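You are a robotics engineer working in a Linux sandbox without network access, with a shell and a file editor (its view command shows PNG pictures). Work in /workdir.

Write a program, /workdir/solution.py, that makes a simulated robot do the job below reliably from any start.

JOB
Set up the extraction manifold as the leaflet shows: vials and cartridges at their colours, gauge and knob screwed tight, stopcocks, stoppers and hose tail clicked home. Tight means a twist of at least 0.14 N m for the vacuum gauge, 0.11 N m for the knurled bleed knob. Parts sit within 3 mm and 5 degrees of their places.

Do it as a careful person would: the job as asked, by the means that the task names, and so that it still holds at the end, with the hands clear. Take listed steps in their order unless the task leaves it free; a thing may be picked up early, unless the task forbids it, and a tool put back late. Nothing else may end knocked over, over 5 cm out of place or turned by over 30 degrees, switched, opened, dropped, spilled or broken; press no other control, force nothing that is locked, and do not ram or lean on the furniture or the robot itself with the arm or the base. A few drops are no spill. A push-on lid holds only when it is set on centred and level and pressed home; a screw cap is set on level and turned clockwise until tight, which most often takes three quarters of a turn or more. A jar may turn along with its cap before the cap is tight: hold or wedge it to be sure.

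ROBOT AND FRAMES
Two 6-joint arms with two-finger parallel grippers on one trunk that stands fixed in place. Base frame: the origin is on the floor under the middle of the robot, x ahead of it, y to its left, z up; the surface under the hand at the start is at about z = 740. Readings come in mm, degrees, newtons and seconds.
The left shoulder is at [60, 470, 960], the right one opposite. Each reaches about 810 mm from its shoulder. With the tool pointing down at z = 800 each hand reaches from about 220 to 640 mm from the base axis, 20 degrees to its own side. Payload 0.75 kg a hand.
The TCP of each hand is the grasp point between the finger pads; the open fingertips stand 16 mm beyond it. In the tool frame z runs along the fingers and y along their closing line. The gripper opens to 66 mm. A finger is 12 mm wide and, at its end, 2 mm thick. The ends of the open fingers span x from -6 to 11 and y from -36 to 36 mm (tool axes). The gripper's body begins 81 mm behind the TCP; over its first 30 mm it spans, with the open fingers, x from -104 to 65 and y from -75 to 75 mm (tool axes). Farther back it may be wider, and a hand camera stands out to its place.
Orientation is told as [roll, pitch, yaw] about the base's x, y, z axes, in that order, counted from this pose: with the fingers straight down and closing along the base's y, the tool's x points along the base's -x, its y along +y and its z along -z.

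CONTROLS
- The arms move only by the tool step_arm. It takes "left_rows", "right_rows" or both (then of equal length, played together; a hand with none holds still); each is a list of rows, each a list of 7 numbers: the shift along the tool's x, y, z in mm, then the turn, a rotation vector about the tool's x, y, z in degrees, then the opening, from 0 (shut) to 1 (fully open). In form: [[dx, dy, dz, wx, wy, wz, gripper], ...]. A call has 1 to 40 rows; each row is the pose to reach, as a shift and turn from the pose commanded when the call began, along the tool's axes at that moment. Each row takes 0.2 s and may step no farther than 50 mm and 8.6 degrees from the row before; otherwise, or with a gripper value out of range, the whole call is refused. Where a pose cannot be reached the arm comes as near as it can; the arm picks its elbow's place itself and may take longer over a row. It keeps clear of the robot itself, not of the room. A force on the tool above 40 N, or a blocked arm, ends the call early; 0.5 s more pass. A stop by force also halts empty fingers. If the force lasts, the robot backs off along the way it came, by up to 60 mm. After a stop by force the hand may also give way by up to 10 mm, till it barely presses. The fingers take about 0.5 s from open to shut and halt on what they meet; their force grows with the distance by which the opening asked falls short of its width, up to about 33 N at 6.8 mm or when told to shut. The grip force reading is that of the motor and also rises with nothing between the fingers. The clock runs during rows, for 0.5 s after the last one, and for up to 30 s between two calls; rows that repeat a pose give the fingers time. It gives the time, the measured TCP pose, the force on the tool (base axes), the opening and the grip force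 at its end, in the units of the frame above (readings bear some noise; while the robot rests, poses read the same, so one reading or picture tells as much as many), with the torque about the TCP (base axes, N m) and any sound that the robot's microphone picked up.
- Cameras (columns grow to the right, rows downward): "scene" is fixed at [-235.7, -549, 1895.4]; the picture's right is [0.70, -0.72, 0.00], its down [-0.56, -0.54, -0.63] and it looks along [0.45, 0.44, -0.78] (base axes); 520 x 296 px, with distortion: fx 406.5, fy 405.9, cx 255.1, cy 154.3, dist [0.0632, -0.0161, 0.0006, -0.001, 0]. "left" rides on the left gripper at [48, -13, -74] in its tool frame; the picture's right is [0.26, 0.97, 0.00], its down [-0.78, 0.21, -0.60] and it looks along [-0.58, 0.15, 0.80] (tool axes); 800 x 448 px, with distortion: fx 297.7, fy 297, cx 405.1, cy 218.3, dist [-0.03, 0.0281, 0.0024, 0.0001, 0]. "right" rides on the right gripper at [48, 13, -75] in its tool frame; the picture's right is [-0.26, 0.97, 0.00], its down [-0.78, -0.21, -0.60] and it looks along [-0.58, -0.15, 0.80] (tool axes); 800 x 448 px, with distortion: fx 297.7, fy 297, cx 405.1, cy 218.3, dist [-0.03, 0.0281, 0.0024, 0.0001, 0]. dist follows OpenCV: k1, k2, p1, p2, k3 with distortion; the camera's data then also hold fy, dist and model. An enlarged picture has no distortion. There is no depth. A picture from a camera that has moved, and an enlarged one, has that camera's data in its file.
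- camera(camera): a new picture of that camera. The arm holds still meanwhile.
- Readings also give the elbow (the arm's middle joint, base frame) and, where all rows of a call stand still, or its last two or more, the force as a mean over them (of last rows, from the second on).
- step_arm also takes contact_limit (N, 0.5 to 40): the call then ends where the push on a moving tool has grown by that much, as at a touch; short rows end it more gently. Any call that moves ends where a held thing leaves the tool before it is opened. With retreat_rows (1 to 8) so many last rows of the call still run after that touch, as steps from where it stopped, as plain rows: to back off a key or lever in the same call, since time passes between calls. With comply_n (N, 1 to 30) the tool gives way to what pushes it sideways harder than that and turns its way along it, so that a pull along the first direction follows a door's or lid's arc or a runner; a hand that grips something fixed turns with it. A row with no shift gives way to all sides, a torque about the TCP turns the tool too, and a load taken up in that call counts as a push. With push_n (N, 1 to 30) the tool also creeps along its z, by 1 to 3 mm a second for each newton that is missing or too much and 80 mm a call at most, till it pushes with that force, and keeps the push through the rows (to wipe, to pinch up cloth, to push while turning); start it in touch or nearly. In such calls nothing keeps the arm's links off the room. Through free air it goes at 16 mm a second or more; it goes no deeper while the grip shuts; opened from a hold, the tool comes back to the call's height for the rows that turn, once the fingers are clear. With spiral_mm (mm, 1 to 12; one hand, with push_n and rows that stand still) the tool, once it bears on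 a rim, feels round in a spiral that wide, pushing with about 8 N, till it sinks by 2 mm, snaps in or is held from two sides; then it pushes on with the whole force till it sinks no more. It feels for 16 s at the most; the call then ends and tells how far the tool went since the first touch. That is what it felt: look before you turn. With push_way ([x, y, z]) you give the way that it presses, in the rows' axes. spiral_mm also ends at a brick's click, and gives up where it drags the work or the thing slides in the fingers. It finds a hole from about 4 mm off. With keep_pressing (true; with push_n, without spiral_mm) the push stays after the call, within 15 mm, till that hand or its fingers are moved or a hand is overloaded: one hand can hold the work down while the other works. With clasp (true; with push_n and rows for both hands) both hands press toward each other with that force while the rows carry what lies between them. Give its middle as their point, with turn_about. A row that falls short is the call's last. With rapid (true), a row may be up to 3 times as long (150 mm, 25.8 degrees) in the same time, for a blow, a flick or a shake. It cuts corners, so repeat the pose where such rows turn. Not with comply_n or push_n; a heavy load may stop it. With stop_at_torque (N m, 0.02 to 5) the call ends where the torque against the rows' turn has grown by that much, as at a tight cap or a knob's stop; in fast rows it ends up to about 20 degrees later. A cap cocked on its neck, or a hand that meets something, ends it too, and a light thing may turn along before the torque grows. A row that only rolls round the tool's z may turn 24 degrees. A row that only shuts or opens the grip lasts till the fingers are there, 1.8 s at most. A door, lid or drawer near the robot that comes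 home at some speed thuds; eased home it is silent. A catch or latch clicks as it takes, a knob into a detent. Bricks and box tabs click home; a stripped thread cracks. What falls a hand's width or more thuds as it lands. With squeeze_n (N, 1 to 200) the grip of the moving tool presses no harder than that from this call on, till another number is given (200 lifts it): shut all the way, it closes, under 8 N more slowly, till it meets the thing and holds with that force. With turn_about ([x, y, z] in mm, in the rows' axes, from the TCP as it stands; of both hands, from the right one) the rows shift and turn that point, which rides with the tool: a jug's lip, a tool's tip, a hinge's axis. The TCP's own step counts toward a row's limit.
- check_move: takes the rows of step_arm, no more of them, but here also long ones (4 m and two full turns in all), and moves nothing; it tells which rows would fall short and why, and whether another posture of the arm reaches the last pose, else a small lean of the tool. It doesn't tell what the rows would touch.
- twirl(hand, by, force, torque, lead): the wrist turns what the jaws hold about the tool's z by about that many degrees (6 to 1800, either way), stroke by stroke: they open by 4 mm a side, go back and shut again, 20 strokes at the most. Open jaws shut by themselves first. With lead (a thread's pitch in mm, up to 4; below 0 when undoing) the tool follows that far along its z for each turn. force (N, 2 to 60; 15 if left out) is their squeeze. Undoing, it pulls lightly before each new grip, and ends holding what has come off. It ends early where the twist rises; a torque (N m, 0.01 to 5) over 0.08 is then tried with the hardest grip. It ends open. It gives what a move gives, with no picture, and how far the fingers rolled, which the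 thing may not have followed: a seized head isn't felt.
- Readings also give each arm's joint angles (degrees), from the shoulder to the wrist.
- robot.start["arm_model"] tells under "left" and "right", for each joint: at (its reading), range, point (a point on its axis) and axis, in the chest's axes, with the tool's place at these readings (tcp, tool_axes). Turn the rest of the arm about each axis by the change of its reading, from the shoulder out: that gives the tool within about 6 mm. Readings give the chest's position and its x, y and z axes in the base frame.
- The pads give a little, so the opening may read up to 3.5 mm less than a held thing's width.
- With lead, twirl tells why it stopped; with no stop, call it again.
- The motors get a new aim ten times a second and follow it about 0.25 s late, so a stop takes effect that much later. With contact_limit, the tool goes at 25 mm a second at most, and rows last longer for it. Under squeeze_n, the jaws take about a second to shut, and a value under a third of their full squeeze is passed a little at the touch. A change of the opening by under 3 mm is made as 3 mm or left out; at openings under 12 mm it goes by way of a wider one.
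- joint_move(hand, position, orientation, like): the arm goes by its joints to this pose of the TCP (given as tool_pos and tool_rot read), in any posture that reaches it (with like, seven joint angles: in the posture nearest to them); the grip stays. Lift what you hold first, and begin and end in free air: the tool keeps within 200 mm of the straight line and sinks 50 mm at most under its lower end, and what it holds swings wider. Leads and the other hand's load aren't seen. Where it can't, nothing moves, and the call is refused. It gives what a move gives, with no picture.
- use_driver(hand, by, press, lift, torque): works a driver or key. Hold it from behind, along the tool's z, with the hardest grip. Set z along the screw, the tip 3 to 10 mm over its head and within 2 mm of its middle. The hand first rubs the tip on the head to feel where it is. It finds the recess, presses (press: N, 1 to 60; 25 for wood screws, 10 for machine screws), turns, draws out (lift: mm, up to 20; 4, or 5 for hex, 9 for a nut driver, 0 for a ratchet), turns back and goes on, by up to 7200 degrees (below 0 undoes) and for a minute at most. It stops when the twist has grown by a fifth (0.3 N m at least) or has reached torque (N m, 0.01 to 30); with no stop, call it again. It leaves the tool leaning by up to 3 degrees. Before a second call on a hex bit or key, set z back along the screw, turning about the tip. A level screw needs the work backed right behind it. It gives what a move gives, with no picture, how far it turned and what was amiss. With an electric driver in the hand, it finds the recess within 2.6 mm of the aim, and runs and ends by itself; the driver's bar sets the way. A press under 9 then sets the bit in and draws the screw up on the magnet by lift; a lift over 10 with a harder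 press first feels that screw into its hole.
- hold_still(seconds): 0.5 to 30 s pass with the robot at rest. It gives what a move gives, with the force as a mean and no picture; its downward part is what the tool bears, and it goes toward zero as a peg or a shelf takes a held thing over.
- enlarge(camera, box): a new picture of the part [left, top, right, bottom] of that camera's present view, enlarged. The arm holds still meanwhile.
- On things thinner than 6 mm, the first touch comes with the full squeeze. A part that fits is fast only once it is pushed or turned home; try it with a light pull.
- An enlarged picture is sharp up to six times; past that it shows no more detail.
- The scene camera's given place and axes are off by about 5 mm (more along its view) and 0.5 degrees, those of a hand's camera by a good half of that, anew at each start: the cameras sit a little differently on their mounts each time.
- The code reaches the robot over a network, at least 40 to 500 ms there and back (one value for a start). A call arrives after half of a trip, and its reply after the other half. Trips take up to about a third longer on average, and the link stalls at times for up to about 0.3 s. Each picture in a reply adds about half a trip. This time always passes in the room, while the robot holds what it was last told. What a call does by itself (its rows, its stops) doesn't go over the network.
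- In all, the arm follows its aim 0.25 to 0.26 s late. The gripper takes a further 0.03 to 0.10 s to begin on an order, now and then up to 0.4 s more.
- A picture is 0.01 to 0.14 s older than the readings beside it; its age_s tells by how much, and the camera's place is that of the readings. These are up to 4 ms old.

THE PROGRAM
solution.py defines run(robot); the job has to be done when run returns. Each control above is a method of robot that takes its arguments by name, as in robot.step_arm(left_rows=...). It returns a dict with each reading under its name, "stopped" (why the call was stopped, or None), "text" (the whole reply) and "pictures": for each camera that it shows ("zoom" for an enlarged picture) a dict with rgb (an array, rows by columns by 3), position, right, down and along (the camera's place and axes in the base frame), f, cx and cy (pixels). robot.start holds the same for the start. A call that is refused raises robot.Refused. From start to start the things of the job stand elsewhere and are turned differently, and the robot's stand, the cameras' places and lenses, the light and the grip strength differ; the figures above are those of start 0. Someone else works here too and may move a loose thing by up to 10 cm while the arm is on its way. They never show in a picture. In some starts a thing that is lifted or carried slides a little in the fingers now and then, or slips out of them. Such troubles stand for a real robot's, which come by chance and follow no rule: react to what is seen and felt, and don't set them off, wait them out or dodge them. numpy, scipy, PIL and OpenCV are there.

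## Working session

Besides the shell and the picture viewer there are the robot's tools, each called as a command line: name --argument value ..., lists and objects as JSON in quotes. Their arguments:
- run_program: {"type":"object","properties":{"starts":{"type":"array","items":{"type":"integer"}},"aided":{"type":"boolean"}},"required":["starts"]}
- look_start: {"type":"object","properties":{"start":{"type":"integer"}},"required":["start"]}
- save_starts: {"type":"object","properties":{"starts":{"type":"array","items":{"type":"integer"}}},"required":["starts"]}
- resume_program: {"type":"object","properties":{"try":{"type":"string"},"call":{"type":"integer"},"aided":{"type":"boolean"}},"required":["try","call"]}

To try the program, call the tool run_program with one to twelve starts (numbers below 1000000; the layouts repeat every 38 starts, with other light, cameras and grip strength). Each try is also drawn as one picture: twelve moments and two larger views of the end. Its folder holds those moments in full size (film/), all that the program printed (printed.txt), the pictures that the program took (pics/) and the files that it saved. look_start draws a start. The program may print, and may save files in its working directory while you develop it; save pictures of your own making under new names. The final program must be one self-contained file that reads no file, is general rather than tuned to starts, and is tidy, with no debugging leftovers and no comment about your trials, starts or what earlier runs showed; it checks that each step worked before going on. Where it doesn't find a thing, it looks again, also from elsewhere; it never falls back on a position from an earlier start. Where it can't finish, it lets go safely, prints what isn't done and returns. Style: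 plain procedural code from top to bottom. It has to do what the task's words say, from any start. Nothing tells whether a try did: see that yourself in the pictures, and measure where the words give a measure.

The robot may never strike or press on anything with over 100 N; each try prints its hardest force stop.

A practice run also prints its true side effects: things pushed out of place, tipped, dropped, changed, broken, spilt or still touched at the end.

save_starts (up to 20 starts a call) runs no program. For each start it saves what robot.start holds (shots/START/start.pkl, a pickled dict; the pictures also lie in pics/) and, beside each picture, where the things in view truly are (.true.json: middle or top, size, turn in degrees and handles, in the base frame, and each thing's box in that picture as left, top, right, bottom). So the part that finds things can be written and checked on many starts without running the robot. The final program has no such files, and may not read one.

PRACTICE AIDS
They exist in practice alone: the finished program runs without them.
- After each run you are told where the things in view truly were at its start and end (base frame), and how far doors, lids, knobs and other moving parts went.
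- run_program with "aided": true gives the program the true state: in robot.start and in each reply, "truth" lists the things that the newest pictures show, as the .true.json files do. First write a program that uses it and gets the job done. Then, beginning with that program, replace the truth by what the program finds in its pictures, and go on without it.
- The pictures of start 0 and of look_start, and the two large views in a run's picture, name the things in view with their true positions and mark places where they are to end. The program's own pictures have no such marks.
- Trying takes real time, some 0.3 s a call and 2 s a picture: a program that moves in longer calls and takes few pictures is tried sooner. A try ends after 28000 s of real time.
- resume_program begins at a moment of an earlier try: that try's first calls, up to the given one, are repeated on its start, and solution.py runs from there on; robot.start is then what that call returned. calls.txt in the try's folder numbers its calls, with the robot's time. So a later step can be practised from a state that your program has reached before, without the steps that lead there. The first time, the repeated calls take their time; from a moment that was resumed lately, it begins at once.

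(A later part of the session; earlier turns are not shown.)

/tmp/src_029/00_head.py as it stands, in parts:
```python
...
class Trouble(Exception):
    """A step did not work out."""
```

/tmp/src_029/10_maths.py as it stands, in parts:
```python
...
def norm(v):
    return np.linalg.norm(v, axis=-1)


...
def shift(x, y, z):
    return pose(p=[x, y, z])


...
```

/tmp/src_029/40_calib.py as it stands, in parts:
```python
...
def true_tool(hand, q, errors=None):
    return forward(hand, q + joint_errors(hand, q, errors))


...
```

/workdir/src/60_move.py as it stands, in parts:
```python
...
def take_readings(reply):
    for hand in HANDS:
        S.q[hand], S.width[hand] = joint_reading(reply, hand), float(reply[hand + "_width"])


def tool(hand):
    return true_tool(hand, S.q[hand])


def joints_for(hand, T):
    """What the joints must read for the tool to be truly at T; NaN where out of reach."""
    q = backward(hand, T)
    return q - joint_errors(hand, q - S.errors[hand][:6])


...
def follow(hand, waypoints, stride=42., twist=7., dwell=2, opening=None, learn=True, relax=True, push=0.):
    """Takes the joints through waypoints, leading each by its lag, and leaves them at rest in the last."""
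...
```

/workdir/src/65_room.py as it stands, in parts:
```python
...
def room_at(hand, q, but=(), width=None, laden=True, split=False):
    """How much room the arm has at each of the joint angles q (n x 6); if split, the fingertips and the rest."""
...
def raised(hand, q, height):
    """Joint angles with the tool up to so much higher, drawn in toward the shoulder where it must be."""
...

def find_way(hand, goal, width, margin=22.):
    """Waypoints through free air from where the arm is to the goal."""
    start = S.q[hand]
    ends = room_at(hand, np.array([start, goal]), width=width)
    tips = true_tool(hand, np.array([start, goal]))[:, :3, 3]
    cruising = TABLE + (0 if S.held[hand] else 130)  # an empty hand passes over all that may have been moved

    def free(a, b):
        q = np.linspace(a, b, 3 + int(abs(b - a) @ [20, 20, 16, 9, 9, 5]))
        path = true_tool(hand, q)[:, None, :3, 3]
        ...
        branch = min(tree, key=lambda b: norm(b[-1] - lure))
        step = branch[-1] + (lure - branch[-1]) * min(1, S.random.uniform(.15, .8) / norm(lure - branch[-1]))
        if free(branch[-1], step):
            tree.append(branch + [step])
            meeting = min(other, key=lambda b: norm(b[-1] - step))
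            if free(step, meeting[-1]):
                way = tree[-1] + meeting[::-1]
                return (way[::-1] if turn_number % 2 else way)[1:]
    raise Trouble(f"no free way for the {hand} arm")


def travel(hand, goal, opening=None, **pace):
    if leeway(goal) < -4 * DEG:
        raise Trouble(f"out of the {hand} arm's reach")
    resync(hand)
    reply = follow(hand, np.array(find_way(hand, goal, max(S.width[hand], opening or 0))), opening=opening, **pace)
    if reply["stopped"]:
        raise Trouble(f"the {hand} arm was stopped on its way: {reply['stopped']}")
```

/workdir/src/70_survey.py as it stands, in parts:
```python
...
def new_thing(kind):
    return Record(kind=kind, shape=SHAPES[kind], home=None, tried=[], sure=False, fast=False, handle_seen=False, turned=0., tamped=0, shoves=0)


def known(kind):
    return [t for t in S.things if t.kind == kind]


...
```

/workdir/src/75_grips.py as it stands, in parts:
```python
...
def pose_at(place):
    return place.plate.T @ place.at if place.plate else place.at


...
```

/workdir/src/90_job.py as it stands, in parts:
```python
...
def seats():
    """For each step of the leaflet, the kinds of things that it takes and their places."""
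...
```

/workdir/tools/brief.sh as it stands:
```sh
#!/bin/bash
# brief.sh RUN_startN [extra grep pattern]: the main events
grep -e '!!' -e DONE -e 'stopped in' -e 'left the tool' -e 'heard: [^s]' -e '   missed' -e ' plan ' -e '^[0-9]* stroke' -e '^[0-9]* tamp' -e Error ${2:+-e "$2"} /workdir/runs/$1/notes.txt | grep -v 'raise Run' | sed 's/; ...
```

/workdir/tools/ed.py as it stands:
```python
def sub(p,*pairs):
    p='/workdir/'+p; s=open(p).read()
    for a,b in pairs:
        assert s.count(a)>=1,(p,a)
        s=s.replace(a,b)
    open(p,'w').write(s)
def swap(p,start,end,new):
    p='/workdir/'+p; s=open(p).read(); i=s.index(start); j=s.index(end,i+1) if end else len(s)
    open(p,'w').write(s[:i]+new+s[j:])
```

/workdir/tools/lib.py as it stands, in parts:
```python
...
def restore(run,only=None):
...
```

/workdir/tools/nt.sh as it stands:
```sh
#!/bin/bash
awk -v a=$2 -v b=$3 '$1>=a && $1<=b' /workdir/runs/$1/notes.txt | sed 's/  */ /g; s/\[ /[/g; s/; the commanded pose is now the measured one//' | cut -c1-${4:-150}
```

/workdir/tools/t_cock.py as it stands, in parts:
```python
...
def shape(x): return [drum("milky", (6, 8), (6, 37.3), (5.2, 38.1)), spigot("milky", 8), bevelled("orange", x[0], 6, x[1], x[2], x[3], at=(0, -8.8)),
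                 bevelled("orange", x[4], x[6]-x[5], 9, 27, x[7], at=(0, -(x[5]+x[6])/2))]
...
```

View /workdir/v/m.png

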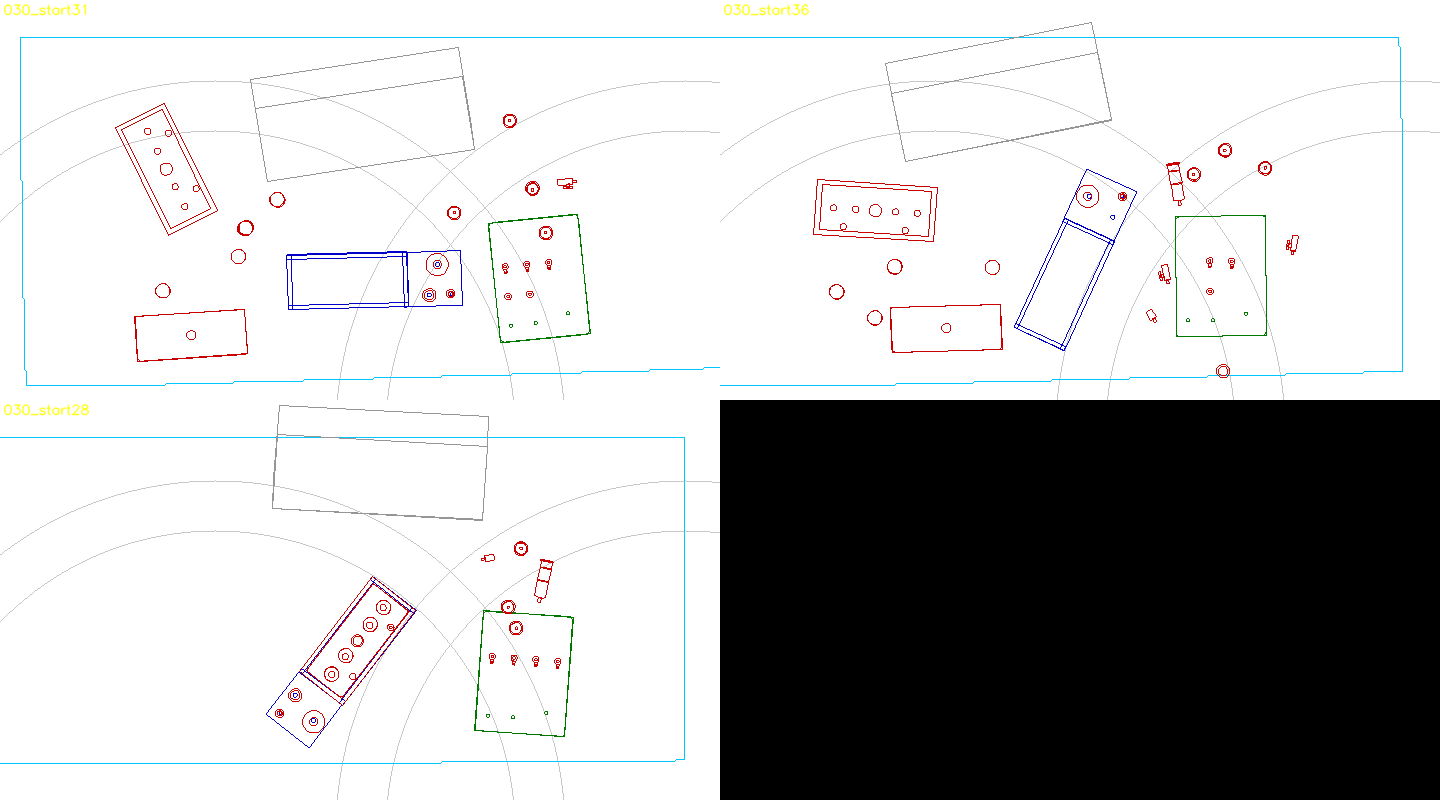

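```bash
cd /workdir; sed -n 260,490p src/80_handle.py; cat tools/live.py; cat tools/calls.py
```

```text
            break
        lean = held.thing.T[:2, 2] - chamber.T[:2, 2] + S.random.normal(0, .003, 2)
        note("  missed", 0, lean / DEG)
        raise_to(hand, shift(0, 0, place.sunk + 14) @ pose_at(place))
        move_plate(chamber, shift(*2.2 * unit(lean), 0) @ chamber.T)
    else:
        raise Trouble(f"the {held.thing.kind} does not go into the chamber")
    if held.thing.kind == "cover":
        sink(hand, pose_at(place), 0)
        return
    glide(hand, shift(0, 0, 7) @ pose_at(place) @ inv(held.grip), 9, learn=False)
    check_grip(hand)
    refit_plate([take_view(hand, corners(chamber), 1)], chamber, 1.5)
    for _ in range(3):
        hover(3.5)
        sink(hand, pose_at(place), 0)
        if norm((held.thing.T - pose_at(place))[:2, 3]) < 1:
            break


def put(hand, place):
    """Brings the held thing over a place and lowers it in, feeling for the hole where it misses."""
    held, kind = S.held[hand], S.held[hand].thing.kind
    held.place = place
    for S.cramped in sorted({S.cramped, 1}):
        turns, cost = rate_turns(hand, place)
        note("  turn", cost.min())
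        if np.isfinite(cost).any():
            break
    else:
        raise Trouble(f"the {kind} sits badly in the fingers")
    shallow = 0 < place.sunk < 5  # too shallow to tell by sight: the rim is felt first
    gently = family(kind) == "cartridge" and place.sunk > 0  # a stiff hold on it would lever the stopcock loose
    misses, mouth, aside = [], place.sunk, np.zeros(2)

    def seat(height=0.):
        return shift(*aside, height) @ pose_at(place) @ turns[cost.argmin()]

    travel(hand, joints_for(hand, seat(place.lift) @ inv(held.grip)))
    if kind in PLATES and place.plate:
        return lower_in(hand, place)
    first_seen = place.plate and place.plate.T
    for attempt in range(12):
        feeling = shallow and attempt % 4 == 0
        if feeling or not shallow:
            if place.lift > place.sunk + 26 or attempt:
                glide(hand, seat(place.sunk + 12) @ inv(held.grip), 16)
            resync(hand)
            if place.plate:
                move_plate(place.plate, first_seen)  # else the errors of look after look add up
            look_over(hand, place)
        aside = unit(tool(hand)[:2, 1]) * 6.5 if feeling else next_aside(hand, misses)
        glide(hand, seat(place.sunk + 8) @ inv(held.grip))
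        if held.thing.T[2, 3] > seat(place.sunk + 14)[2, 3]:
            raise Trouble(f"something is in the {kind}'s way")
        arrive(hand, seat(place.sunk + 3.5) @ inv(held.grip), held.grip[None, :3, 3], (1.1 if feeling else .7) if place.plate else 2)
        if gently:
            set_fingers(hand, 0, squeeze_n=10)
        height = sink(hand, seat(), max(place.sunk - 5, -3 * shallow), 0 if feeling else 5 if gently else 10)
        miss = (held.touch - pose_at(place))[:3, 3]
        if shallow:
            mouth = np.clip(height, place.sunk - 3 if feeling else mouth, place.sunk + 4)
        if height < mouth - (1.9 if shallow else 2.3) or place.sunk == 0:
            if place.sunk > 30:
                aside = np.zeros(2)
                glide(hand, seat(7) @ inv(held.grip), 9, learn=False)
            if place.sunk > 5:
                height = sink(hand, seat(), 2 if kind in SNAPPING else 0)
            if height < 4.5:
                return
        note("  missed", height, miss - mouth * EZ)
        misses.append(miss - mouth * EZ)
        raise_to(hand, seat(place.sunk + 6))
    raise Trouble(f"the {kind} does not go into its place")


def lies_loose(thing):
    return thing.kind in RESTS and not (thing.mode and thing.mode.sunk) and not within(known("chamber")[0], middle_of(thing)[:2], 0)


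def plan_shove(thing, pushed):
    """The best way for the shut fingertips to push a part, or else its neighbour, so that the part can be gripped."""
    ways, floor = np.c_[CIRCLE[::2], np.zeros(18)], corners(thing)[:, 2].min()
    allowed = np.isfinite(grips_for(thing.kind).cost)
    after = np.min([rate_grips(thing, pose(p=22 * ways) @ thing.T, h, allowed).min((1, 2)) for h in HANDS], 0)
    k, starts = S.random.integers(18, size=200000), np.c_[middle_of(thing)[:2] + S.random.uniform(-65, 65, (200000, 2)), np.full(200000, floor + 4)]
    pushes = ways[k] * (1 if pushed is thing else -1)
    meets = np.isfinite(after[k]) & (distance_to(pushed, starts) > 3) & (distance_to(pushed, starts + 13 * pushes) < 0)
    k, starts, pushes = k[meets][:3000], starts[meets][:3000], pushes[meets][:3000]
    leans = S.random.normal(0, .3, (2, len(k)))
    R = about(0, leans[0]) @ about(1, leans[1]) @ about(2, S.random.uniform(0, 2 * np.pi, len(k))) @ TOOL_DOWN
    tools = np.array([pose(R, starts + along * pushes) @ shift(-PAD_MIDDLE, 0, -FINGERTIP) for along in (0, 15, 30)])
    shoves, lever = [], abs(np.cross(starts - middle_of(pushed), pushes)[:, 2])
    for hand in HANDS if len(k) else ():
        cost = after[k] + lever / 15 + 4 * (leans ** 2).sum(0) + sum(rate_tools(hand, T, 45, 0, 25, [pushed] * bool(n)) for n, T in enumerate(tools))
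        shoves.append(Record(cost=cost.min() + 3 * pushed.shoves + 2 * (pushed.kind in RESTS), hand=hand, tools=tools[:, cost.argmin()], pushed=pushed))
        note("shove", pushed.kind, hand, len(k), cost.min(), after[k[cost.argmin()]], pushes[cost.argmin()], starts[cost.argmin()] - middle_of(thing), leans[:, cost.argmin()] / DEG)
    return shoves


def shove(thing):
    """Makes room for the fingers round a part that can't be gripped as it lies; gives what was pushed."""
    loose = [t for t in S.things if t is not thing and (lies_loose(t) or t.kind == "tray" and t.shoves < 2)]
    loose = [t for t in loose if distance_to(t, corners(thing)).min() < 20 and not within(t, middle_of(thing)[:2], 0)]
    best = min([s for pushed in [thing, *loose] for s in plan_shove(thing, pushed)], key=lambda s: s.cost, default=None)
    if not best or not np.isfinite(best.cost):
        return None
    hand, (first, _, last) = best.hand, best.tools
    activate(hand)
    travel(hand, joints_for(hand, first @ shift(0, 0, -45)), opening_for(4))
    set_fingers(hand, 0, squeeze_n=200)
    arrive(hand, first, EZ[None] * 10, 1.2)
    best.pushed.shoves += 1
    glide(hand, last, 3, learn=False)
    glide(hand, shift(0, 0, 25) @ tool(hand) @ shift(0, 0, -20), learn=False)
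    set_fingers(hand, opening_for(4))
    return best.pushed


def tamp(thing):
    """Presses on a part's top with the shut fingertips."""
    tilts = np.repeat(np.arange(-3, 7) * 10, 24)
    tips = np.c_[PAD_MIDDLE + 4.5 * np.sign(tilts), 0 * tilts, FINGERTIP + 0 * tilts]
    G = pose(about(1, np.pi + tilts * DEG), tips) @ shift(0, 0, -HEIGHT[thing.kind] - 4) @ np.tile(AZIMUTHS, (10, 1, 1))
    costs = {h: rate_tools(h, thing.T @ inv(G), 32, opening_for(4), 25, [thing]) + (tilts / 20) ** 2 + staleness(thing, h, G)
             for h in HANDS}
    hand = min(HANDS, key=lambda h: costs[h].min())
    k = costs[hand].argmin()
    thing.tried.append((hand, G[k]))
    note("tamp", hand, tilts[k], costs[hand][k])
    if not np.isfinite(costs[hand][k]):
        raise Trouble(f"no way to press on the {thing.kind}")
    reach_for(thing, Record(hand=hand, G=G[k], radius=4))
    set_fingers(hand, 0, squeeze_n=200)
    bear_down(hand, shift(0, 0, -6) @ tool(hand), 0, tips[k])
    press(hand, tips[k], (6, 15, 21, 26, 31))
    ease(hand)
    glide(hand, shift(0, 0, 8) @ tool(hand) @ shift(0, 0, -28), learn=False)
    set_fingers(hand, opening_for(4))


# ------------------------------------------------------------------ screwing

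THREADS = {"knob": Record(pitch=1.25, turns=6, squeeze=200, twist=.18), "gauge": Record(pitch=1.5, turns=3, squeeze=18, twist=.21)}
SHORT_STROKE = 40 * DEG


def plan_stroke(thing):
    """The hand and grip that give a part the longest clockwise turn in comfort, and that turn."""
    grips = grips_for(thing.kind)
    strokes = []
    for S.cramped, poorer in ((0, 1), (1, 2.5)):
        allowed = np.isfinite(grips.cost) & (abs(grips.tilt) <= 60)[:, None] & (grips.cost < grips.cost.min() + poorer)
        for hand in HANDS:
            cost = grips.cost + rate_grips(thing, thing.T[None], hand, allowed)[0] + ((grips.tilt / 30) ** 2 + (grips.tilt != 0))[:, None]
            cost += staleness(thing, hand, grips.G)
            q = np.nan_to_num(backward(hand, thing.T @ inv(grips.G)))
            onward = np.where(abs(np.roll(q, -1, 1) - q).max(-1) < 40 * DEG, np.maximum(cost, np.roll(cost, -1, 1)), np.inf)
            for steps in range(2, 20):
                total = np.max([np.roll(onward, -n, 1) for n in range(steps)], 0) + 24 / steps + 3 * S.cramped
                k, a = np.unravel_index(total.argmin(), total.shape)
                G = shift(-PAD_MIDDLE * (grips.tilt[k] == 0), 0, 0) @ grips.G[k, a]
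                strokes.append(Record(cost=total[k, a], hand=hand, G=G, radius=grips.radius[k], angle=steps * 15 * DEG,
                                      cramped=S.cramped, tilt=grips.tilt[k]))
        stroke = min(strokes, key=lambda s: s.cost)
        if stroke.cost < 12:
            break
    S.cramped = stroke.cramped
    note("stroke", thing.kind, stroke.hand, stroke.cost, stroke.angle / DEG, stroke.tilt, S.cramped)
    if not np.isfinite(stroke.cost):
        raise Trouble(f"no way to turn the {thing.kind}")
    return stroke


def screw(thing):
    """Turns a part down its stud, stroke by stroke, till it has twice stood more than the twist that makes it tight."""
    thread, chamber = THREADS[thing.kind], known("chamber")[0]
    length = 2 * np.pi * thread.turns

    def follow_thread():
        left = max(0., length - thing.turned) / (2 * np.pi) * thread.pitch
        thing.T = level(*thing.T[:2, 3], chamber.T[2, 3] + BLOCK_TOP + left, 0)

    def swing_hand(first, last, **options):
        angles = np.linspace(first, last, 3 + int(abs(last - first) / DEG / 6))
        arc = joints_for(hand, thing.T @ level(0, 0, 0, -angles) @ inv(stroke.G))
        if not np.isfinite(arc).all():
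            raise Trouble(f"the {thing.kind} has gone out of reach")
        reply = follow(hand, arc, 42, 8, learn=False, **options)
        if reply["stopped"]:
            raise Trouble(f"turning the {thing.kind} was stopped: {reply['stopped']}")
        return reply

    def twist(first, push=0):
        """Turns the hand on to the stroke's end; gives the torque that it meets there, its own friction included."""
        reply = swing_hand(first, stroke.angle, dwell=3, relax=False, push=push)
        note("  stroke", thing.turned / DEG, "short", stroke.angle / DEG - (-yaw_of(tool(hand) @ stroke.G) / DEG + 30) % 360 + 30, reply[hand + "_torque"], reply[hand + "_contact_force"], (tool(hand) @ stroke.G)[:3, 3] - thing.T[:3, 3], S.width[hand], reply[hand + "_grasp_force"])
        return reply[hand + "_torque"][2] + np.cross(tool(hand)[:3, 3] - thing.T[:3, 3], reply[hand + "_contact_force"])[2] / 1000

    follow_thread()
    stroke = plan_stroke(thing)
    hand, refusals = stroke.hand, 0
    thing.tried.append((hand, stroke.G))
    reach_for(thing, stroke)
    follow_thread()
    idle = twist(0)
    for count in range(120):
        if refusals == 2 or thing.turned > 1.3 * length + 2 * np.pi:
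            break
        first = stroke.angle - np.clip(length + 70 * DEG - thing.turned, min(SHORT_STROKE, stroke.angle), stroke.angle)
        swing_hand(stroke.angle, first, dwell=1)
        if count % 3 == 2 or thing.turned > length:
            before = thing.T
            refit(hand, thing)
            dragged, thing.T = shift(*(thing.T - before)[:2, 3], 0), before
            move_plate(chamber, dragged @ chamber.T)
            swing_hand(first, first)
        set_fingers(hand, 0, squeeze_n=thread.squeeze if thing.turned < length + np.pi else 200)
        if not gripping(hand, stroke.radius):
            raise Trouble(f"the fingers missed the {thing.kind}")
        resistance = twist(first, 3 * (thing.turned < 2 * np.pi)) - idle
        thing.turned += stroke.angle - first
        refusals = refusals + 1 if resistance > thread.twist and thing.turned > length else 0
        note("  resistance", resistance, refusals)
        set_fingers(hand, opening_for(stroke.radius))
        follow_thread()
    glide(hand, tool(hand) @ shift(0, 0, -stand_off(thing.kind, stroke.G)))
    if refusals < 2:
        thing.turned = length
        raise Trouble(f"the {thing.kind} does not get tight")
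"""dev harness for live experiments"""
import sys; sys.path.insert(0,'/workdir/tools')
from lib import *
import lib, resource
LIMIT=[5000]; LOG=[]; ECHO[0]=False
class Rec:
    def __init__(s,robot): s.r=robot; s.start=robot.start; s.Refused=robot.Refused
    def __getattr__(s,k):
        def f(**kw):
            t=time.time(); r=getattr(s.r,k)(**kw)
            LOG.append((k,kw,{a:b for a,b in r.items() if a!='pictures'},time.time()-t)); CLOCK[0]=r.get('time_s',CLOCK[0])
            x=' | '.join(l for l in r.get('text','').split('\n') if l and not l.startswith(('left_','right_','chest','truth','time_s','left joints allow','right joints allow','stops so far')))
            if CLOCK[0]>LIMIT[0]: raise RuntimeError('dev time limit')
            if x and k not in('camera','enlarge'): note('   >>',len(LOG),k,x[:400])
            return r
        return f
def save(**extra): pickle.dump(dict(log=LOG,**extra),open('log.pkl','wb'))
def extra_text(r): return ' | '.join(l for l in r['text'].split('\n') if not l.startswith(('left_','right_','chest','truth')))
ALL=[]
_take=take_view
def _logged(*a,**k):
    v=_take(*a,**k); v.n=len(ALL); v.tag=getattr(S,'tag',''); v.truth=LOG[-1][2].get('truth')
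    d={a:b for a,b in v.__dict__.items() if a not in('rgb','hidden','maps','blank')}; os.makedirs('views',exist_ok=True); cv2.imwrite(f'views/{v.n}.png',np.dstack([v.rgb,v.blank]),[cv2.IMWRITE_PNG_COMPRESSION,1]); d['T']={id(t):(t.kind,t.T) for t in S.things}; d['held']=S.held[v.hand] and (S.held[v.hand].thing.kind,S.held[v.hand].grip); d['t']=CLOCK[0]; d['call']=len(LOG); ALL.append(d); return v
lib.take_view=take_view=_logged
def dump(**extra):
    st={k:v for k,v in S.__dict__.items() if k not in('robot','views','likeness')}
    pickle.dump(dict(log=LOG,views=ALL,state=st,kept=[v.n for v in S.views],truth=S.robot.start.get('truth'),**extra),open('log.pkl','wb'))
def truth_of(name): return [o for o in S.robot.start['truth'] if name in o['name']]

def all_truth():
    T={}
    for r in [S.robot.start]+[l[2] for l in LOG]:
        for o in r.get('truth') or []: T[(o['name'],*o['centre'])]=o
    return list(T.values())
def guarded(fn):
    import traceback
    def run(robot):
        try: fn(Rec(robot))
        except Exception: print("".join(traceback.format_exc().splitlines(True)[-1:])); note(traceback.format_exc())
        print('cpu',round(time.process_time()),'calls',len(LOG),'MB',resource.getrusage(0).ru_maxrss//1000); dump()
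    return run
def start_no(): return int(os.getcwd().split('start')[-1])
def warm(robot,run):
    begin(robot)
    st=pickle.load(open(f'/workdir/runs/{run}_start{start_no()}/log.pkl','rb'))['state']
    for k in('errors','things','sightings','calibrated','doubt','unknown','table_top'): setattr(S,k,st[k])
    for h in HANDS: learn_colours(h,st['gain'][h])
    for t in S.things: t.shape=SHAPES[t.kind] if t.kind in SHAPES else t.shape; t.tried=[]; t.home=None; t.sure=t.fast=t.handle_seen=False; t.turned=0.; t.tamped=0; t.shoves=0
MOCK='/tmp/m_start' in os.getcwd()
def save_warm(name='W'):
    os.makedirs(f'/workdir/runs/{name}_start{start_no()}',exist_ok=True)
    pickle.dump(dict(state={k:v for k,v in S.__dict__.items() if k not in('robot','views','likeness')},views=[],kept=[],truth=None),open(f'/workdir/runs/{name}_start{start_no()}/log.pkl','wb'))
import sys,pickle,numpy as np
sys.path.insert(0,'/workdir/tools'); from lib import *
L=pickle.load(open(f'/workdir/runs/{sys.argv[1]}/log.pkl','rb'))['log']; a,b=map(int,sys.argv[2:4])
for n in range(a,b+1):
    k,kw,r,_=L[n-1]
    if k in('camera','enlarge'): continue
    h='left' if 'left_rows' in kw or kw.get('hand')=='left' else 'right'
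    print(n,round(r['time_s']),k,h[0],len(kw.get(h+'_rows',[])),np.array(r[h+'_tool_pos']).round(0),'F',np.array(r[h+'_contact_force']).round(0),'w',r[h+'_width'],'q',np.delete(np.array(r[h+'_joint angles']),2).round(0),(r['stopped'] or '')[:30])
```

```bash
cd /workdir; cat src/60_move.py
```

```text
# ------------------------------------------------------------------ driving the arms

JOINT_LOW = np.array([-100, -95, 10, -165, 16, -168]) * DEG
JOINT_HIGH = np.array([100, 65.5, 170, 165, 120, 168]) * DEG
SAG = np.array([0, -.2, -.1, -.7, -.27, -1]) * DEG          # per N m of weight
FRICTION = np.array([.17, .55, .15, .12, .22, .18]) * DEG   # how far a joint trails its aim
LOAD_FRICTION = np.array([0, .09, .1, 0, 0, 0]) * DEG
GIVE = np.array([.35, .32, .11, 1., .35, 2.]) * DEG         # per N m that the tool exerts


def call(control, **arguments):
    try:
        reply = getattr(S.robot, control)(**arguments)
    except S.robot.Refused as refusal:
        raise Trouble(f"{control} was refused: {refusal}")
    take_readings(reply)
    S.heard += str(reply.get("heard") or "")
    for hand, held in S.held.items():
        if held:
            held.thing.T = tool(hand) @ held.grip
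    return reply


def take_readings(reply):
    for hand in HANDS:
        S.q[hand], S.width[hand] = joint_reading(reply, hand), float(reply[hand + "_width"])


def tool(hand):
    return true_tool(hand, S.q[hand])


def joints_for(hand, T):
    """What the joints must read for the tool to be truly at T; NaN where out of reach."""
    q = backward(hand, T)
    return q - joint_errors(hand, q - S.errors[hand][:6])


def leeway(q):
    """How far (radians) the joints are from their limits and from a stretched elbow; below 0 if out of reach."""
    return np.nan_to_num(np.minimum(q - JOINT_LOW, JOINT_HIGH - q).min(-1), nan=-1.)


def lag(hand, q):
    """By how much the aim leads each joint against its weight, and by how much more to make it move."""
    torque, load = weight_torque(hand, q), S.load[hand] * 9.81 * down_torque(hand, q)
    trim = S.trim[hand]
    return SAG * torque - GIVE * load + trim.mean(0), FRICTION + LOAD_FRICTION * abs(torque + load) + (trim[1] - trim[0]) / 2


def down_torque(hand, q, point=np.zeros(3)):
    """The joints' torques (N m) for one newton downward at a point of the tool."""
    points, axes, T = chain(hand, q)
    return .001 * np.cross(apply(T, point)[..., None, :] - points, axes)[..., 2]


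def rows_for(hand, aims):
    """The rows of one call for as many of the aims as fit into it, and the aim of each row."""
    origin, last, played, rows = forward(hand, S.aim[hand]), S.aim[hand], [], [np.zeros(6)]
    for aim in aims:
        step = (gap(origin, forward(hand, aim)) - rows[-1]) / [49, 49, 49, 8.4 * DEG, 8.4 * DEG, 8.4 * DEG]
        parts = np.linspace(last, aim, 2 + int(max(norm(step[:3]), norm(step[3:])) * 1.02))[1:]
        if played and (len(rows) + len(parts) > 41 or norm(rows[-1][3:]) > 110 * DEG):
            break
        rows += list(gap(origin, forward(hand, parts)))
        played.append(len(parts))
        last = aim
    return np.array(rows[1:]) / [1, 1, 1, DEG, DEG, DEG], played


def send(hand, aims, openings=None, **options):
    """Plays aims for the joints, as a rule one a row, in as many calls as it takes."""
    openings = np.broadcast_to(S.opening[hand] if openings is None else openings, len(aims))
    while True:
        rows, played = rows_for(hand, aims)
        done = len(played)
        rows = np.c_[rows, np.repeat(np.clip(openings[:done] / FULL_OPENING, 0, 1), played)]
        reply = call("step_arm", **{hand + "_rows": rows.round(4).tolist()}, **options)
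        S.aim[hand], S.opening[hand] = aims[done - 1], float(openings[done - 1])
        if "out of reach" in reply["text"]:
            reply["stopped"] = reply["stopped"] or "out of reach"
        if reply["stopped"]:
            S.aim[hand], S.adrift[hand] = S.q[hand] + lag(hand, S.q[hand])[0], True
        aims, openings = aims[done:], openings[done:]
        if reply["stopped"] or len(aims) == 0:
            return reply


def in_steps(hand, waypoints, stride, twist):
    """Joint angles along waypoints, so that no step is longer than stride (mm) or turns more than twist (degrees)."""
    dense = np.vstack([np.linspace(a, b, 24, endpoint=False) for a, b in zip(waypoints[:-1], waypoints[1:])] + [waypoints[-1]])
    T = forward(hand, dense)
    steps = gap(T[:-1], T[1:])
    length = np.max([norm(steps[:, :3]) / stride, norm(steps[:, 3:]) / DEG / twist, abs(np.diff(dense, axis=0)).max(1) / DEG / twist / 1.2], 0)
    way = np.r_[0, np.cumsum(length + 1e-9)]
    marks = [0.]
    while marks[-1] < way[-1]:
        marks.append(marks[-1] + min(1., .3 + .35 * (len(marks) - 1), .2 + .45 * (way[-1] - marks[-1])))
    marks = np.array(marks[1:]) * way[-1] / marks[-1]
    return np.stack([np.interp(marks, way, dense[:, j]) for j in range(6)], 1)


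def headings(start, path):
    """For each step of a path, which way each joint has lately had to move: -1, 0 or 1."""
    way, idle, ways = np.zeros(6), np.zeros(6), []
    for q in path:
        moves = abs(q - start) > FRICTION / 8
        way, start, idle = np.where(moves, np.sign(q - start), way), np.where(moves, q, start), np.where(moves, 0, idle + 1)
        ways.append(way * (idle < 5))  # a joint that is led for long creeps after its aim
    return np.array(ways)


def follow(hand, waypoints, stride=42., twist=7., dwell=2, opening=None, learn=True, relax=True, push=0.):
    """Takes the joints through waypoints, leading each by its lag, and leaves them at rest in the last."""
    path = in_steps(hand, np.vstack([S.q[hand], waypoints]), stride, twist)
    way = headings(S.q[hand], path)
    sag, friction = lag(hand, path)
    aims = path + sag + way * friction + push * GIVE * down_torque(hand, path)
    aims = np.vstack([aims] + [aims[-1]] * dwell + [path[-1] + sag[-1]] * relax)
    openings = np.where(np.arange(len(aims)) < len(path) / 2, S.opening[hand], opening or S.opening[hand])
    reply = send(hand, aims, openings)
    if learn and dwell > 1 and not reply["stopped"]:
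        short = np.clip(path[-1] - S.q[hand], -FRICTION, FRICTION) * (way[-1] == [[-1], [1]])
        S.trim[hand] = np.clip(S.trim[hand] + .7 * short, -2 * FRICTION, 2 * FRICTION)
    return reply


def line_to(hand, T):
    """Waypoints that take the tool to T in a straight line."""
    way = gap(tool(hand), T)
    shares = np.linspace(0, 1, 2 + int(max(norm(way[:3]) / 12, norm(way[3:]) / (8 * DEG))))[1:]
    q = joints_for(hand, tool(hand) @ nudge(shares[:, None] * way))
    if not np.isfinite(q).all() or abs(np.diff(np.vstack([S.q[hand], q]), axis=0)).max() > 60 * DEG:
        raise Trouble(f"the {hand} arm cannot go straight there")
    return q


def glide(hand, T, stride=10., **options):
    reply = follow(hand, line_to(hand, T), stride, 4., **options)
    if reply["stopped"]:
        raise Trouble(f"the {hand} hand was stopped: {reply['stopped']}")
    return reply


def resync(hand):
    """After a stop, gives the arm an absolute aim again, where it stands in free air."""
    if not S.adrift[hand]:
        return
    S.aim[hand], S.adrift[hand] = S.q[hand] + lag(hand, S.q[hand])[0], False
    T = forward(hand, S.aim[hand])
    angles = Rotation.from_matrix(T[:3, :3] @ TOOL_DOWN).as_euler("xyz", degrees=True)
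    try:
        call("joint_move", hand=hand, position=T[:3, 3].tolist(), orientation=angles.tolist(),
             like=np.insert(S.aim[hand] / joint_signs(hand), 2, 0).tolist())
    except Trouble:
        pass


def arrive(hand, T, points, near_enough):
    """Goes to T, and corrects the joints till some points of the tool are where they should be."""
    for attempt in range(4):
        glide(hand, T, dwell=3)
        miss = apply(T, points) - apply(tool(hand), points)
        note("  arrive", miss[norm(miss * [1, 1, .4]).argmax()])
        if norm(miss * [1, 1, .4]).max() < near_enough * (1 + .25 * attempt):
            break


def bear_down(hand, T, force, point):
    """Aims the tool at T, and beyond that by as much as makes a point of it press straight down with this force."""
    q, lower = joints_for(hand, np.array([T, shift(0, 0, -1) @ T]))
    if not np.isfinite(q + lower).all():
        raise Trouble(f"the {hand} arm cannot reach there")
    sag, friction = lag(hand, q)
    aim = q + sag + np.tanh((lower - q) / (.02 * DEG)) * friction + force * GIVE * down_torque(hand, q, point)
    return send(hand, np.array([(S.aim[hand] + aim) / 2, aim, aim, aim]))


def ease(hand):
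    """Lets the arm stand without pushing."""
    return send(hand, [S.q[hand] + lag(hand, S.q[hand])[0]] * 2)


def set_fingers(hand, opening, **options):
    return send(hand, [S.aim[hand]], opening, **options)
```

```bash
cd /workdir; cat > tools/t_way.py <<'E'
"""dev: t_way.py RUN t : state at the last view before time t; why no way to the carrier's place"""
import sys; sys.path.insert(0,'/workdir/tools')
from lib import *
def at_time(run,t):
    D,V=restore(run,[]); v=[v for v in V if v.t<=t+.5][-1]
    r=D['log'][v.call-1][2]; take_readings(r)
    byk={}
    for k,T in v.T.values(): byk.setdefault(k,[]).append(T)
    things=[]
    for k,Ts in byk.items():
        for j,T in enumerate(Ts):
            old=known(k); th=old[j] if j<len(old) else new_thing(k); th.T=T; things.append(th)
    S.things=things; S.held=dict.fromkeys(HANDS)
    if v.held:
        th=min(known(v.held[0]),key=lambda t:norm((t.T-tool(v.hand)@v.held[1])[:3,3]))
        S.held[v.hand]=Record(thing=th,grip=v.held[1],planned=v.held[1],radius=S.width[v.hand]/2)
    return D,V,v
if __name__=='__main__':
    D,V,v=at_time(sys.argv[1],float(sys.argv[2])); hand=v.hand; held=S.held[hand]
    goal=seats()[2][0][1]; q=joints_for(hand,shift(0,0,goal.lift)@pose_at(goal)@inv(held.grip))
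    print('start',S.q[hand]/DEG,tool(hand)[:3,3],'goal',q/DEG,true_tool(hand,q)[:3,3])
    print(room_at(hand,np.array([S.q[hand],q])))
    for h in (50,110,180,260):
        a=raised(hand,S.q[hand],h); b=raised(hand,q,h); print(h,a/DEG,true_tool(hand,a)[:3,3],b/DEG,true_tool(hand,b)[:3,3])
        for x,y in ((S.q[hand],a),(a,b),(b,q)): print('   ',room_at(hand,np.linspace(x,y,12)))
    t=time.time()
    try: print(np.array(find_way(hand,q,S.width[hand]))/DEG)
    except Trouble as e: print(e)
    print(time.time()-t)
E
python tools/t_way.py 030_start31 973
```

```text
Traceback (most recent call last):
  File "/workdir/tools/t_way.py", line 19, in <module>
    D,V,v=at_time(sys.argv[1],float(sys.argv[2])); hand=v.hand; held=S.held[hand]
          ~~~~~~~^^^^^^^^^^^^^^^^^^^^^^^^^^^^^^^^
  File "/workdir/tools/t_way.py", line 6, in at_time
    r=D['log'][v.call-1][2]; take_readings(r)
                             ~~~~~~~~~~~~~^^^
  File "/workdir/src/60_move.py", line 28, in take_readings
    S.q[hand], S.width[hand] = joint_reading(reply, hand), float(reply[hand + "_width"])
                               ~~~~~~~~~~~~~^^^^^^^^^^^^^
  File "/workdir/src/40_calib.py", line 39, in joint_reading
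    q = np.array(reply[hand + "_joint angles"], float)[[0, 1, 3, 4, 5, 6]] * joint_signs(hand)
                 ~~~~~^^^^^^^^^^^^^^^^^^^^^^^^
KeyError: 'left_joint angles'
```

```bash
cd /workdir; sed -i "s/r=D\['log'\]\[v.call-1\]\[2\]; take_readings(r)/r=[l[2] for l in D['log'][:v.call] if 'left_joint angles' in l[2]][-1]; take_readings(r)/" tools/t_way.py; python tools/t_way.py 030_start31 973
```

```text
start [ 14.37 -11.52 149.03  -4.29  41.38  10.6 ] [254.33 517.39 845.36] goal [-40.7   10.79  96.3   -4.23  71.64 -42.83] [361.15 205.62 956.03]
[14.41 21.07]
50 [ 14.37 -20.23 144.16  -3.46  54.93   9.37] [253.84 519.56 895.54] [-40.7    8.73  89.34  -4.07  80.64 -43.5 ] [ 361.51  206.   1006.07]
    [14.41 14.75 14.99 15.12 15.16 15.09 14.92 14.64 14.25 13.76 13.16 12.45]
    [12.45  8.78  8.26 19.98  8.31 17.   27.33 37.06 46.31 55.05 60.   60.  ]
    [60.   60.   60.   57.1  52.55 48.02 43.49 38.98 34.48 30.   25.54 21.07]
110 [ 14.37 -26.73 136.22  -3.03  69.35   8.45] [253.41 521.13 955.69] [-40.7    8.23  78.51  -4.02  91.93 -44.3 ] [ 361.63  206.14 1066.08]
    [14.41 16.34 17.84 18.9  19.51 19.66 19.33 18.52 18.99 24.27 32.32 41.59]
    [41.59 60.   60.   60.   60.   60.   60.   60.   60.   60.   60.   60.  ]
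    [60.   60.   60.   60.   60.   60.   60.   60.   50.44 40.56 30.76 21.07]
180 [ 14.37 -29.89 124.7   -2.85  84.01   7.68] [ 253.1   521.86 1025.77] [-40.7   11.06  61.    -4.19 106.58 -45.36] [ 361.26  205.72 1136.02]
    [14.41 19.48 21.01 17.66 15.75 18.02 31.11 47.43 55.73 51.91 49.24 52.12]
    [52.12 60.   60.   60.   60.   60.   60.   60.   60.   60.   60.   60.  ]
    [60.   60.   60.   60.   60.   60.   60.   60.   60.   53.27 37.02 21.07]
260 [ 14.37 -29.15 108.86  -2.87  99.1    6.93] [ 252.98  521.7  1105.75] [-39.45 -13.91  73.93  -4.61 118.67 -45.12] [ 246.3   311.69 1216.31]
    [14.41 20.26 11.56  5.31 19.22 43.29 60.   60.   60.   60.   60.   60.  ]
    [60. 60. 60. 60. 60. 60. 60. 60. 60. 60. 60. 60.]
    [60.   60.   60.   60.   60.   60.   60.   60.   60.   60.   46.87 21.07]
no free way for the left arm
3.069164752960205
```

```bash
cd /workdir; python - <<'E'
import sys; sys.path.insert(0,'tools')
from ed import *
sub('src/65_room.py',
('''def find_way(hand, goal, width, margin=22.):
    """Waypoints through free air from where the arm is to the goal."""''','''def find_way(hand, goal, width, margin):
    """Waypoints through free air from where the arm is to the goal, or None."""'''),
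('''    raise Trouble(f"no free way for the {hand} arm")


def travel(''','''    return None


def travel('''),
('''    reply = follow(hand, np.array(find_way(hand, goal, max(S.width[hand], opening or 0))), opening=opening, **pace)
''','''    for margin in (22, 12, 5):
        way = find_way(hand, goal, max(S.width[hand], opening or 0), margin)
        if way:
            break
    else:
        raise Trouble(f"no free way for the {hand} arm")
    reply = follow(hand, np.array(way), opening=opening, **pace)
'''))
E
sed -i 's/try: print(np.array(find_way(hand,q,S.width\[hand\]))\/DEG)/try: print([find_way(hand,q,S.width[hand],m) for m in (22,12,5)])/' tools/t_way.py; python tools/t_way.py 030_start31 973 | tail -3;  W=170 tools/brief.sh 030_start36 | tail; grep -n "knob" runs/030_start36/notes.txt | cut -c1-200 | head -30; python - <<'E'
import json
for c in ('scene','left','right'):
    for o in json.load(open(f'/workdir/shots/36/pics/000_{c}.true.json')):
        if 'knob' in o['name']: print(c,o)
E
```

```text
    [60.   60.   60.   60.   60.   60.   60.   60.   60.   60.   46.87 21.07]
[None, [array([ 0.25, -0.47,  2.38, -0.05,  1.21,  0.15]), array([-0.71,  0.19,  1.68, -0.07,  1.25, -0.75])], [array([ 0.25, -0.47,  2.38, -0.05,  1.21,  0.15]), array([-0.71,  0.19,  1.68, -0.07,  1.25, -0.75])]]
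3.211085557937622
 262 plan hose tail right tilt -100 h7.25 total 23.53 ('leaning', ([ 309., -128., 768.])); 314 plan hose tail right tilt 60 h27 total 14.18 ; 361 tamp left -10 0.69; -> 394
 394 plan gauge left tilt 40 h33 total 6.19 ; 434 stroke gauge left 4.61 285 0 0; -> 586
 621 !! there is no grip for the knob;***** 734 >> 327 the force on the tool passed its limit at 40 N (the readings are from after the stop); 734 !! the right hand was stopped: the force on the tool passed its limit at 40 N (the readings are from after the stop); 746 !! there is no grip for the knob;** 769 !! STOP there is no grip for the knob;
32:200 seen knob inverted 0.73 [188. -94. 752.] 180
141:602   inspect knob [188. -94. 752.] [('inverted', 0.84), ('inverted', 0.72), ('lying', 0.37)]
142:602 seen knob inverted 0.84 [188. -93. 753.] 179
143:602   off knob [-183.52 -313.05  -20.69  -35.43  174.7     0.61]
144:602 no grip knob inf 1.08
145:602 no grip knob inf 1.00
146:602 no grip knob inf 1.00
147:602 shove knob left 1444 17.93 5.52 [ 0.17 -0.99  0.  ] [ 7.7  17.32 -8.22] [-18.31  27.39]
148:602 shove knob right 1444 15.11 5.52 [ 0.17 -0.99  0.  ] [ 6.38 17.63 -8.22] [ 1.68 29.27]
150:621 !! there is no grip for the knob
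151:631   inspect knob [188. -93. 753.] [('inverted', 0.57), ('leaning', 0.46), ('lying', 0.31)]
152:631 seen knob inverted 0.57 [ 184. -101.  753.] 179
153:631   off knob [-183.85 -322.25  -20.96  -42.13  173.01    0.97]
154:631 no grip knob inf 1.08
155:631 no grip knob inf 1.00
156:631 no grip knob inf 1.00
157:631 shove knob left 1114 inf 2.75 [ 0.5  -0.87  0.  ] [ 5.75 15.49 -8.27] [-14.05 -20.13]
158:631 shove knob right 1114 24.86 2.75 [ 0.5  -0.87  0.  ] [ 4.48 18.28 -8.27] [ 9.32 25.23]
160:650 !! there is no grip for the knob
161:660   inspect knob [ 184. -101.  753.] [('inverted', 0.68), ('inverted', 0.6), ('leaning', 0.42)]
162:660 seen knob inverted 0.68 [ 183. -108.  752.] 177
163:660   off knob [-181.56 -328.15  -21.45   48.97 -168.72    1.58]
164:660 no grip knob inf 1.08
165:660 no grip knob inf 1.00
166:660 no grip knob inf 1.00
167:660 shove knob left 1101 inf 1.40 [0.94 0.34 0.  ] [-15.15 -13.85  -8.69] [16.34 23.84]
168:660 shove knob right 1101 inf 1.40 [0.94 0.34 0.  ] [-15.15 -13.85  -8.69] [16.34 23.84]
169:660 !! there is no grip for the knob
170:670   inspect knob [ 183. -108.  752.] [('inverted', 0.74), ('inverted', 0.61), ('lying', 0.42)]
171:670 seen knob inverted 0.74 [ 182. -108.  752.] 179Traceback (most recent call last):
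  File "<stdin>", line 4, in <module>
TypeError: string indices must be integers, not 'str'
```

```bash
cd /workdir; python - <<'E'
import json
for c in ('scene','left','right'):
    d=json.load(open(f'/workdir/shots/36/pics/000_{c}.true.json'))
    L=d if isinstance(d,list) else [x for v in d.values() if isinstance(v,list) for x in v]
    for o in L:
        if isinstance(o,dict) and 'knob' in o['name']: print(c,o)
E
tools/nt.sh 030_start36 670 800 170 | grep -v "no grip\|inspect\| off " | head -40; python tools/show.py 030_start36 | tr ';' '\n' | awk '$3>=195 && $3<=205 || $3>=595' | tr '\n' ';'
```

```text
670 seen knob inverted 0.74 [182. -108. 752.] 179
670 shove knob left 1072 inf 5.38 [0.5 0.87 0. ] [-10.69 -18.92 -8.11] [16.54 14.94]
670 shove knob right 1072 inf 5.38 [0.5 0.87 0. ] [-10.69 -18.92 -8.11] [16.54 14.94]
684 seen knob inverted 0.78 [182. -108. 753.] 179
684 shove knob left 1092 inf 1.88 [0.77 -0.64 0. ] [-15.57 13.65 -8.3 ] [-14.95 -5.94]
684 shove knob right 1092 inf 1.88 [0.77 -0.64 0. ] [-15.57 13.65 -8.3 ] [-14.95 -5.94]
694 seen knob inverted 0.73 [182. -108. 752.] 179
694 shove knob left 1098 inf 3.94 [0.5 0.87 0. ] [-5.08 -20.28 -8.2 ] [19.58 -16.34]
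694 shove knob right 1098 inf 3.94 [0.5 0.87 0. ] [-5.08 -20.28 -8.2 ] [19.58 -16.34]
708 seen knob inverted 0.75 [182. -108. 753.] 179
708 shove knob left 1070 inf 1.24 [1. 0. 0.] [-10.35 -12.66 -8.2 ] [7.43 11.13]
708 shove knob right 1070 28.36 3.52 [0.5 0.87 0. ] [3.72 -18.77 -8.2 ] [23.66 38.45]
727 arrive [-2.18 -1.7 -3.2 ]
728 arrive [-2.31 -1.78 -2.79]
730 arrive [-2.21 -1.06 -2.17]
732 arrive [-2.21 -1.27 -2.28]
734 >> 327 step_arm stopped in row 9 (right hand): the force on the tool passed its limit at 40 N (the readings are from after the stop)
734 !! the right hand was stopped: stopped in row 9 (right hand): the force on the tool passed its limit at 40 N (the readings are from after the stop)
746 seen knob inverted 0.66 [178. -106. 753.] 179
746 shove knob left 779 inf 1.79 [0.94 0.34 0. ] [-18.93 -15.52 -8.11] [0.18 18.03]
746 shove knob right 779 inf 1.79 [0.94 0.34 0. ] [-18.93 -15.52 -8.11] [0.18 18.03]
758 seen knob inverted 0.70 [178. -106. 753.] 179
758 shove knob left 756 inf 1.58 [1. 0. 0.] [-20.43 -9.59 -8.15] [-12.43 -0.21]
758 shove knob right 756 inf 1.58 [1. 0. 0.] [-20.43 -9.59 -8.15] [-12.43 -0.21]
769 seen knob inverted 0.68 [178. -106. 753.] 179
769 shove knob left 1055 inf 1.73 [0.94 -0.34 0. ] [-20.36 -1.86 -8.3 ] [15.33 3.77]
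769 shove knob right 1055 inf 1.73 [0.94 -0.34 0. ] [-20.36 -1.86 -8.3 ] [15.33 3.77]
 42 r 196  1.0; 43 r 200  1.2; 71 r 598 knob 3.4; 72 r 602 knob 3.4; 73 r 627 knob 3.4; 74 r 631 knob 3.4; 75 r 655 knob 3.4; 76 r 660 knob 3.4; 77 r 665 knob 3.4; 78 r 670 knob 3.4; 79 r 677 knob 3.4; 80 r 684 knob 3.4; 81 r 690 knob 3.4; 82 r 694 knob 3.4; 83 r 700 knob 3.4; 84 r 708 knob 3.4; 85 r 742 knob 3.4; 86 r 746 knob 3.4; 87 r 752 knob 3.4; 88 r 758 knob 3.4; 89 r 764 knob 3.4; 90 r 769 knob 3.4;
```

```bash
cd /workdir; python tools/show.py c3 030_start36 3 4 t200 t602 t746; python - <<'E'
import cv2,numpy as np
a=cv2.imread('/workdir/v/m.png'); b=cv2.resize(cv2.imread('/workdir/shots/36/pics/000_scene.png'),None,fx=2,fy=2,interpolation=cv2.INTER_CUBIC)
o=np.zeros((a.shape[0]+b.shape[0],a.shape[1],3),np.uint8); o[:a.shape[0]]=a; o[a.shape[0]:,:b.shape[1]]=b; cv2.imwrite('/workdir/v/m.png',o)
E
```

```text
(no output)
```

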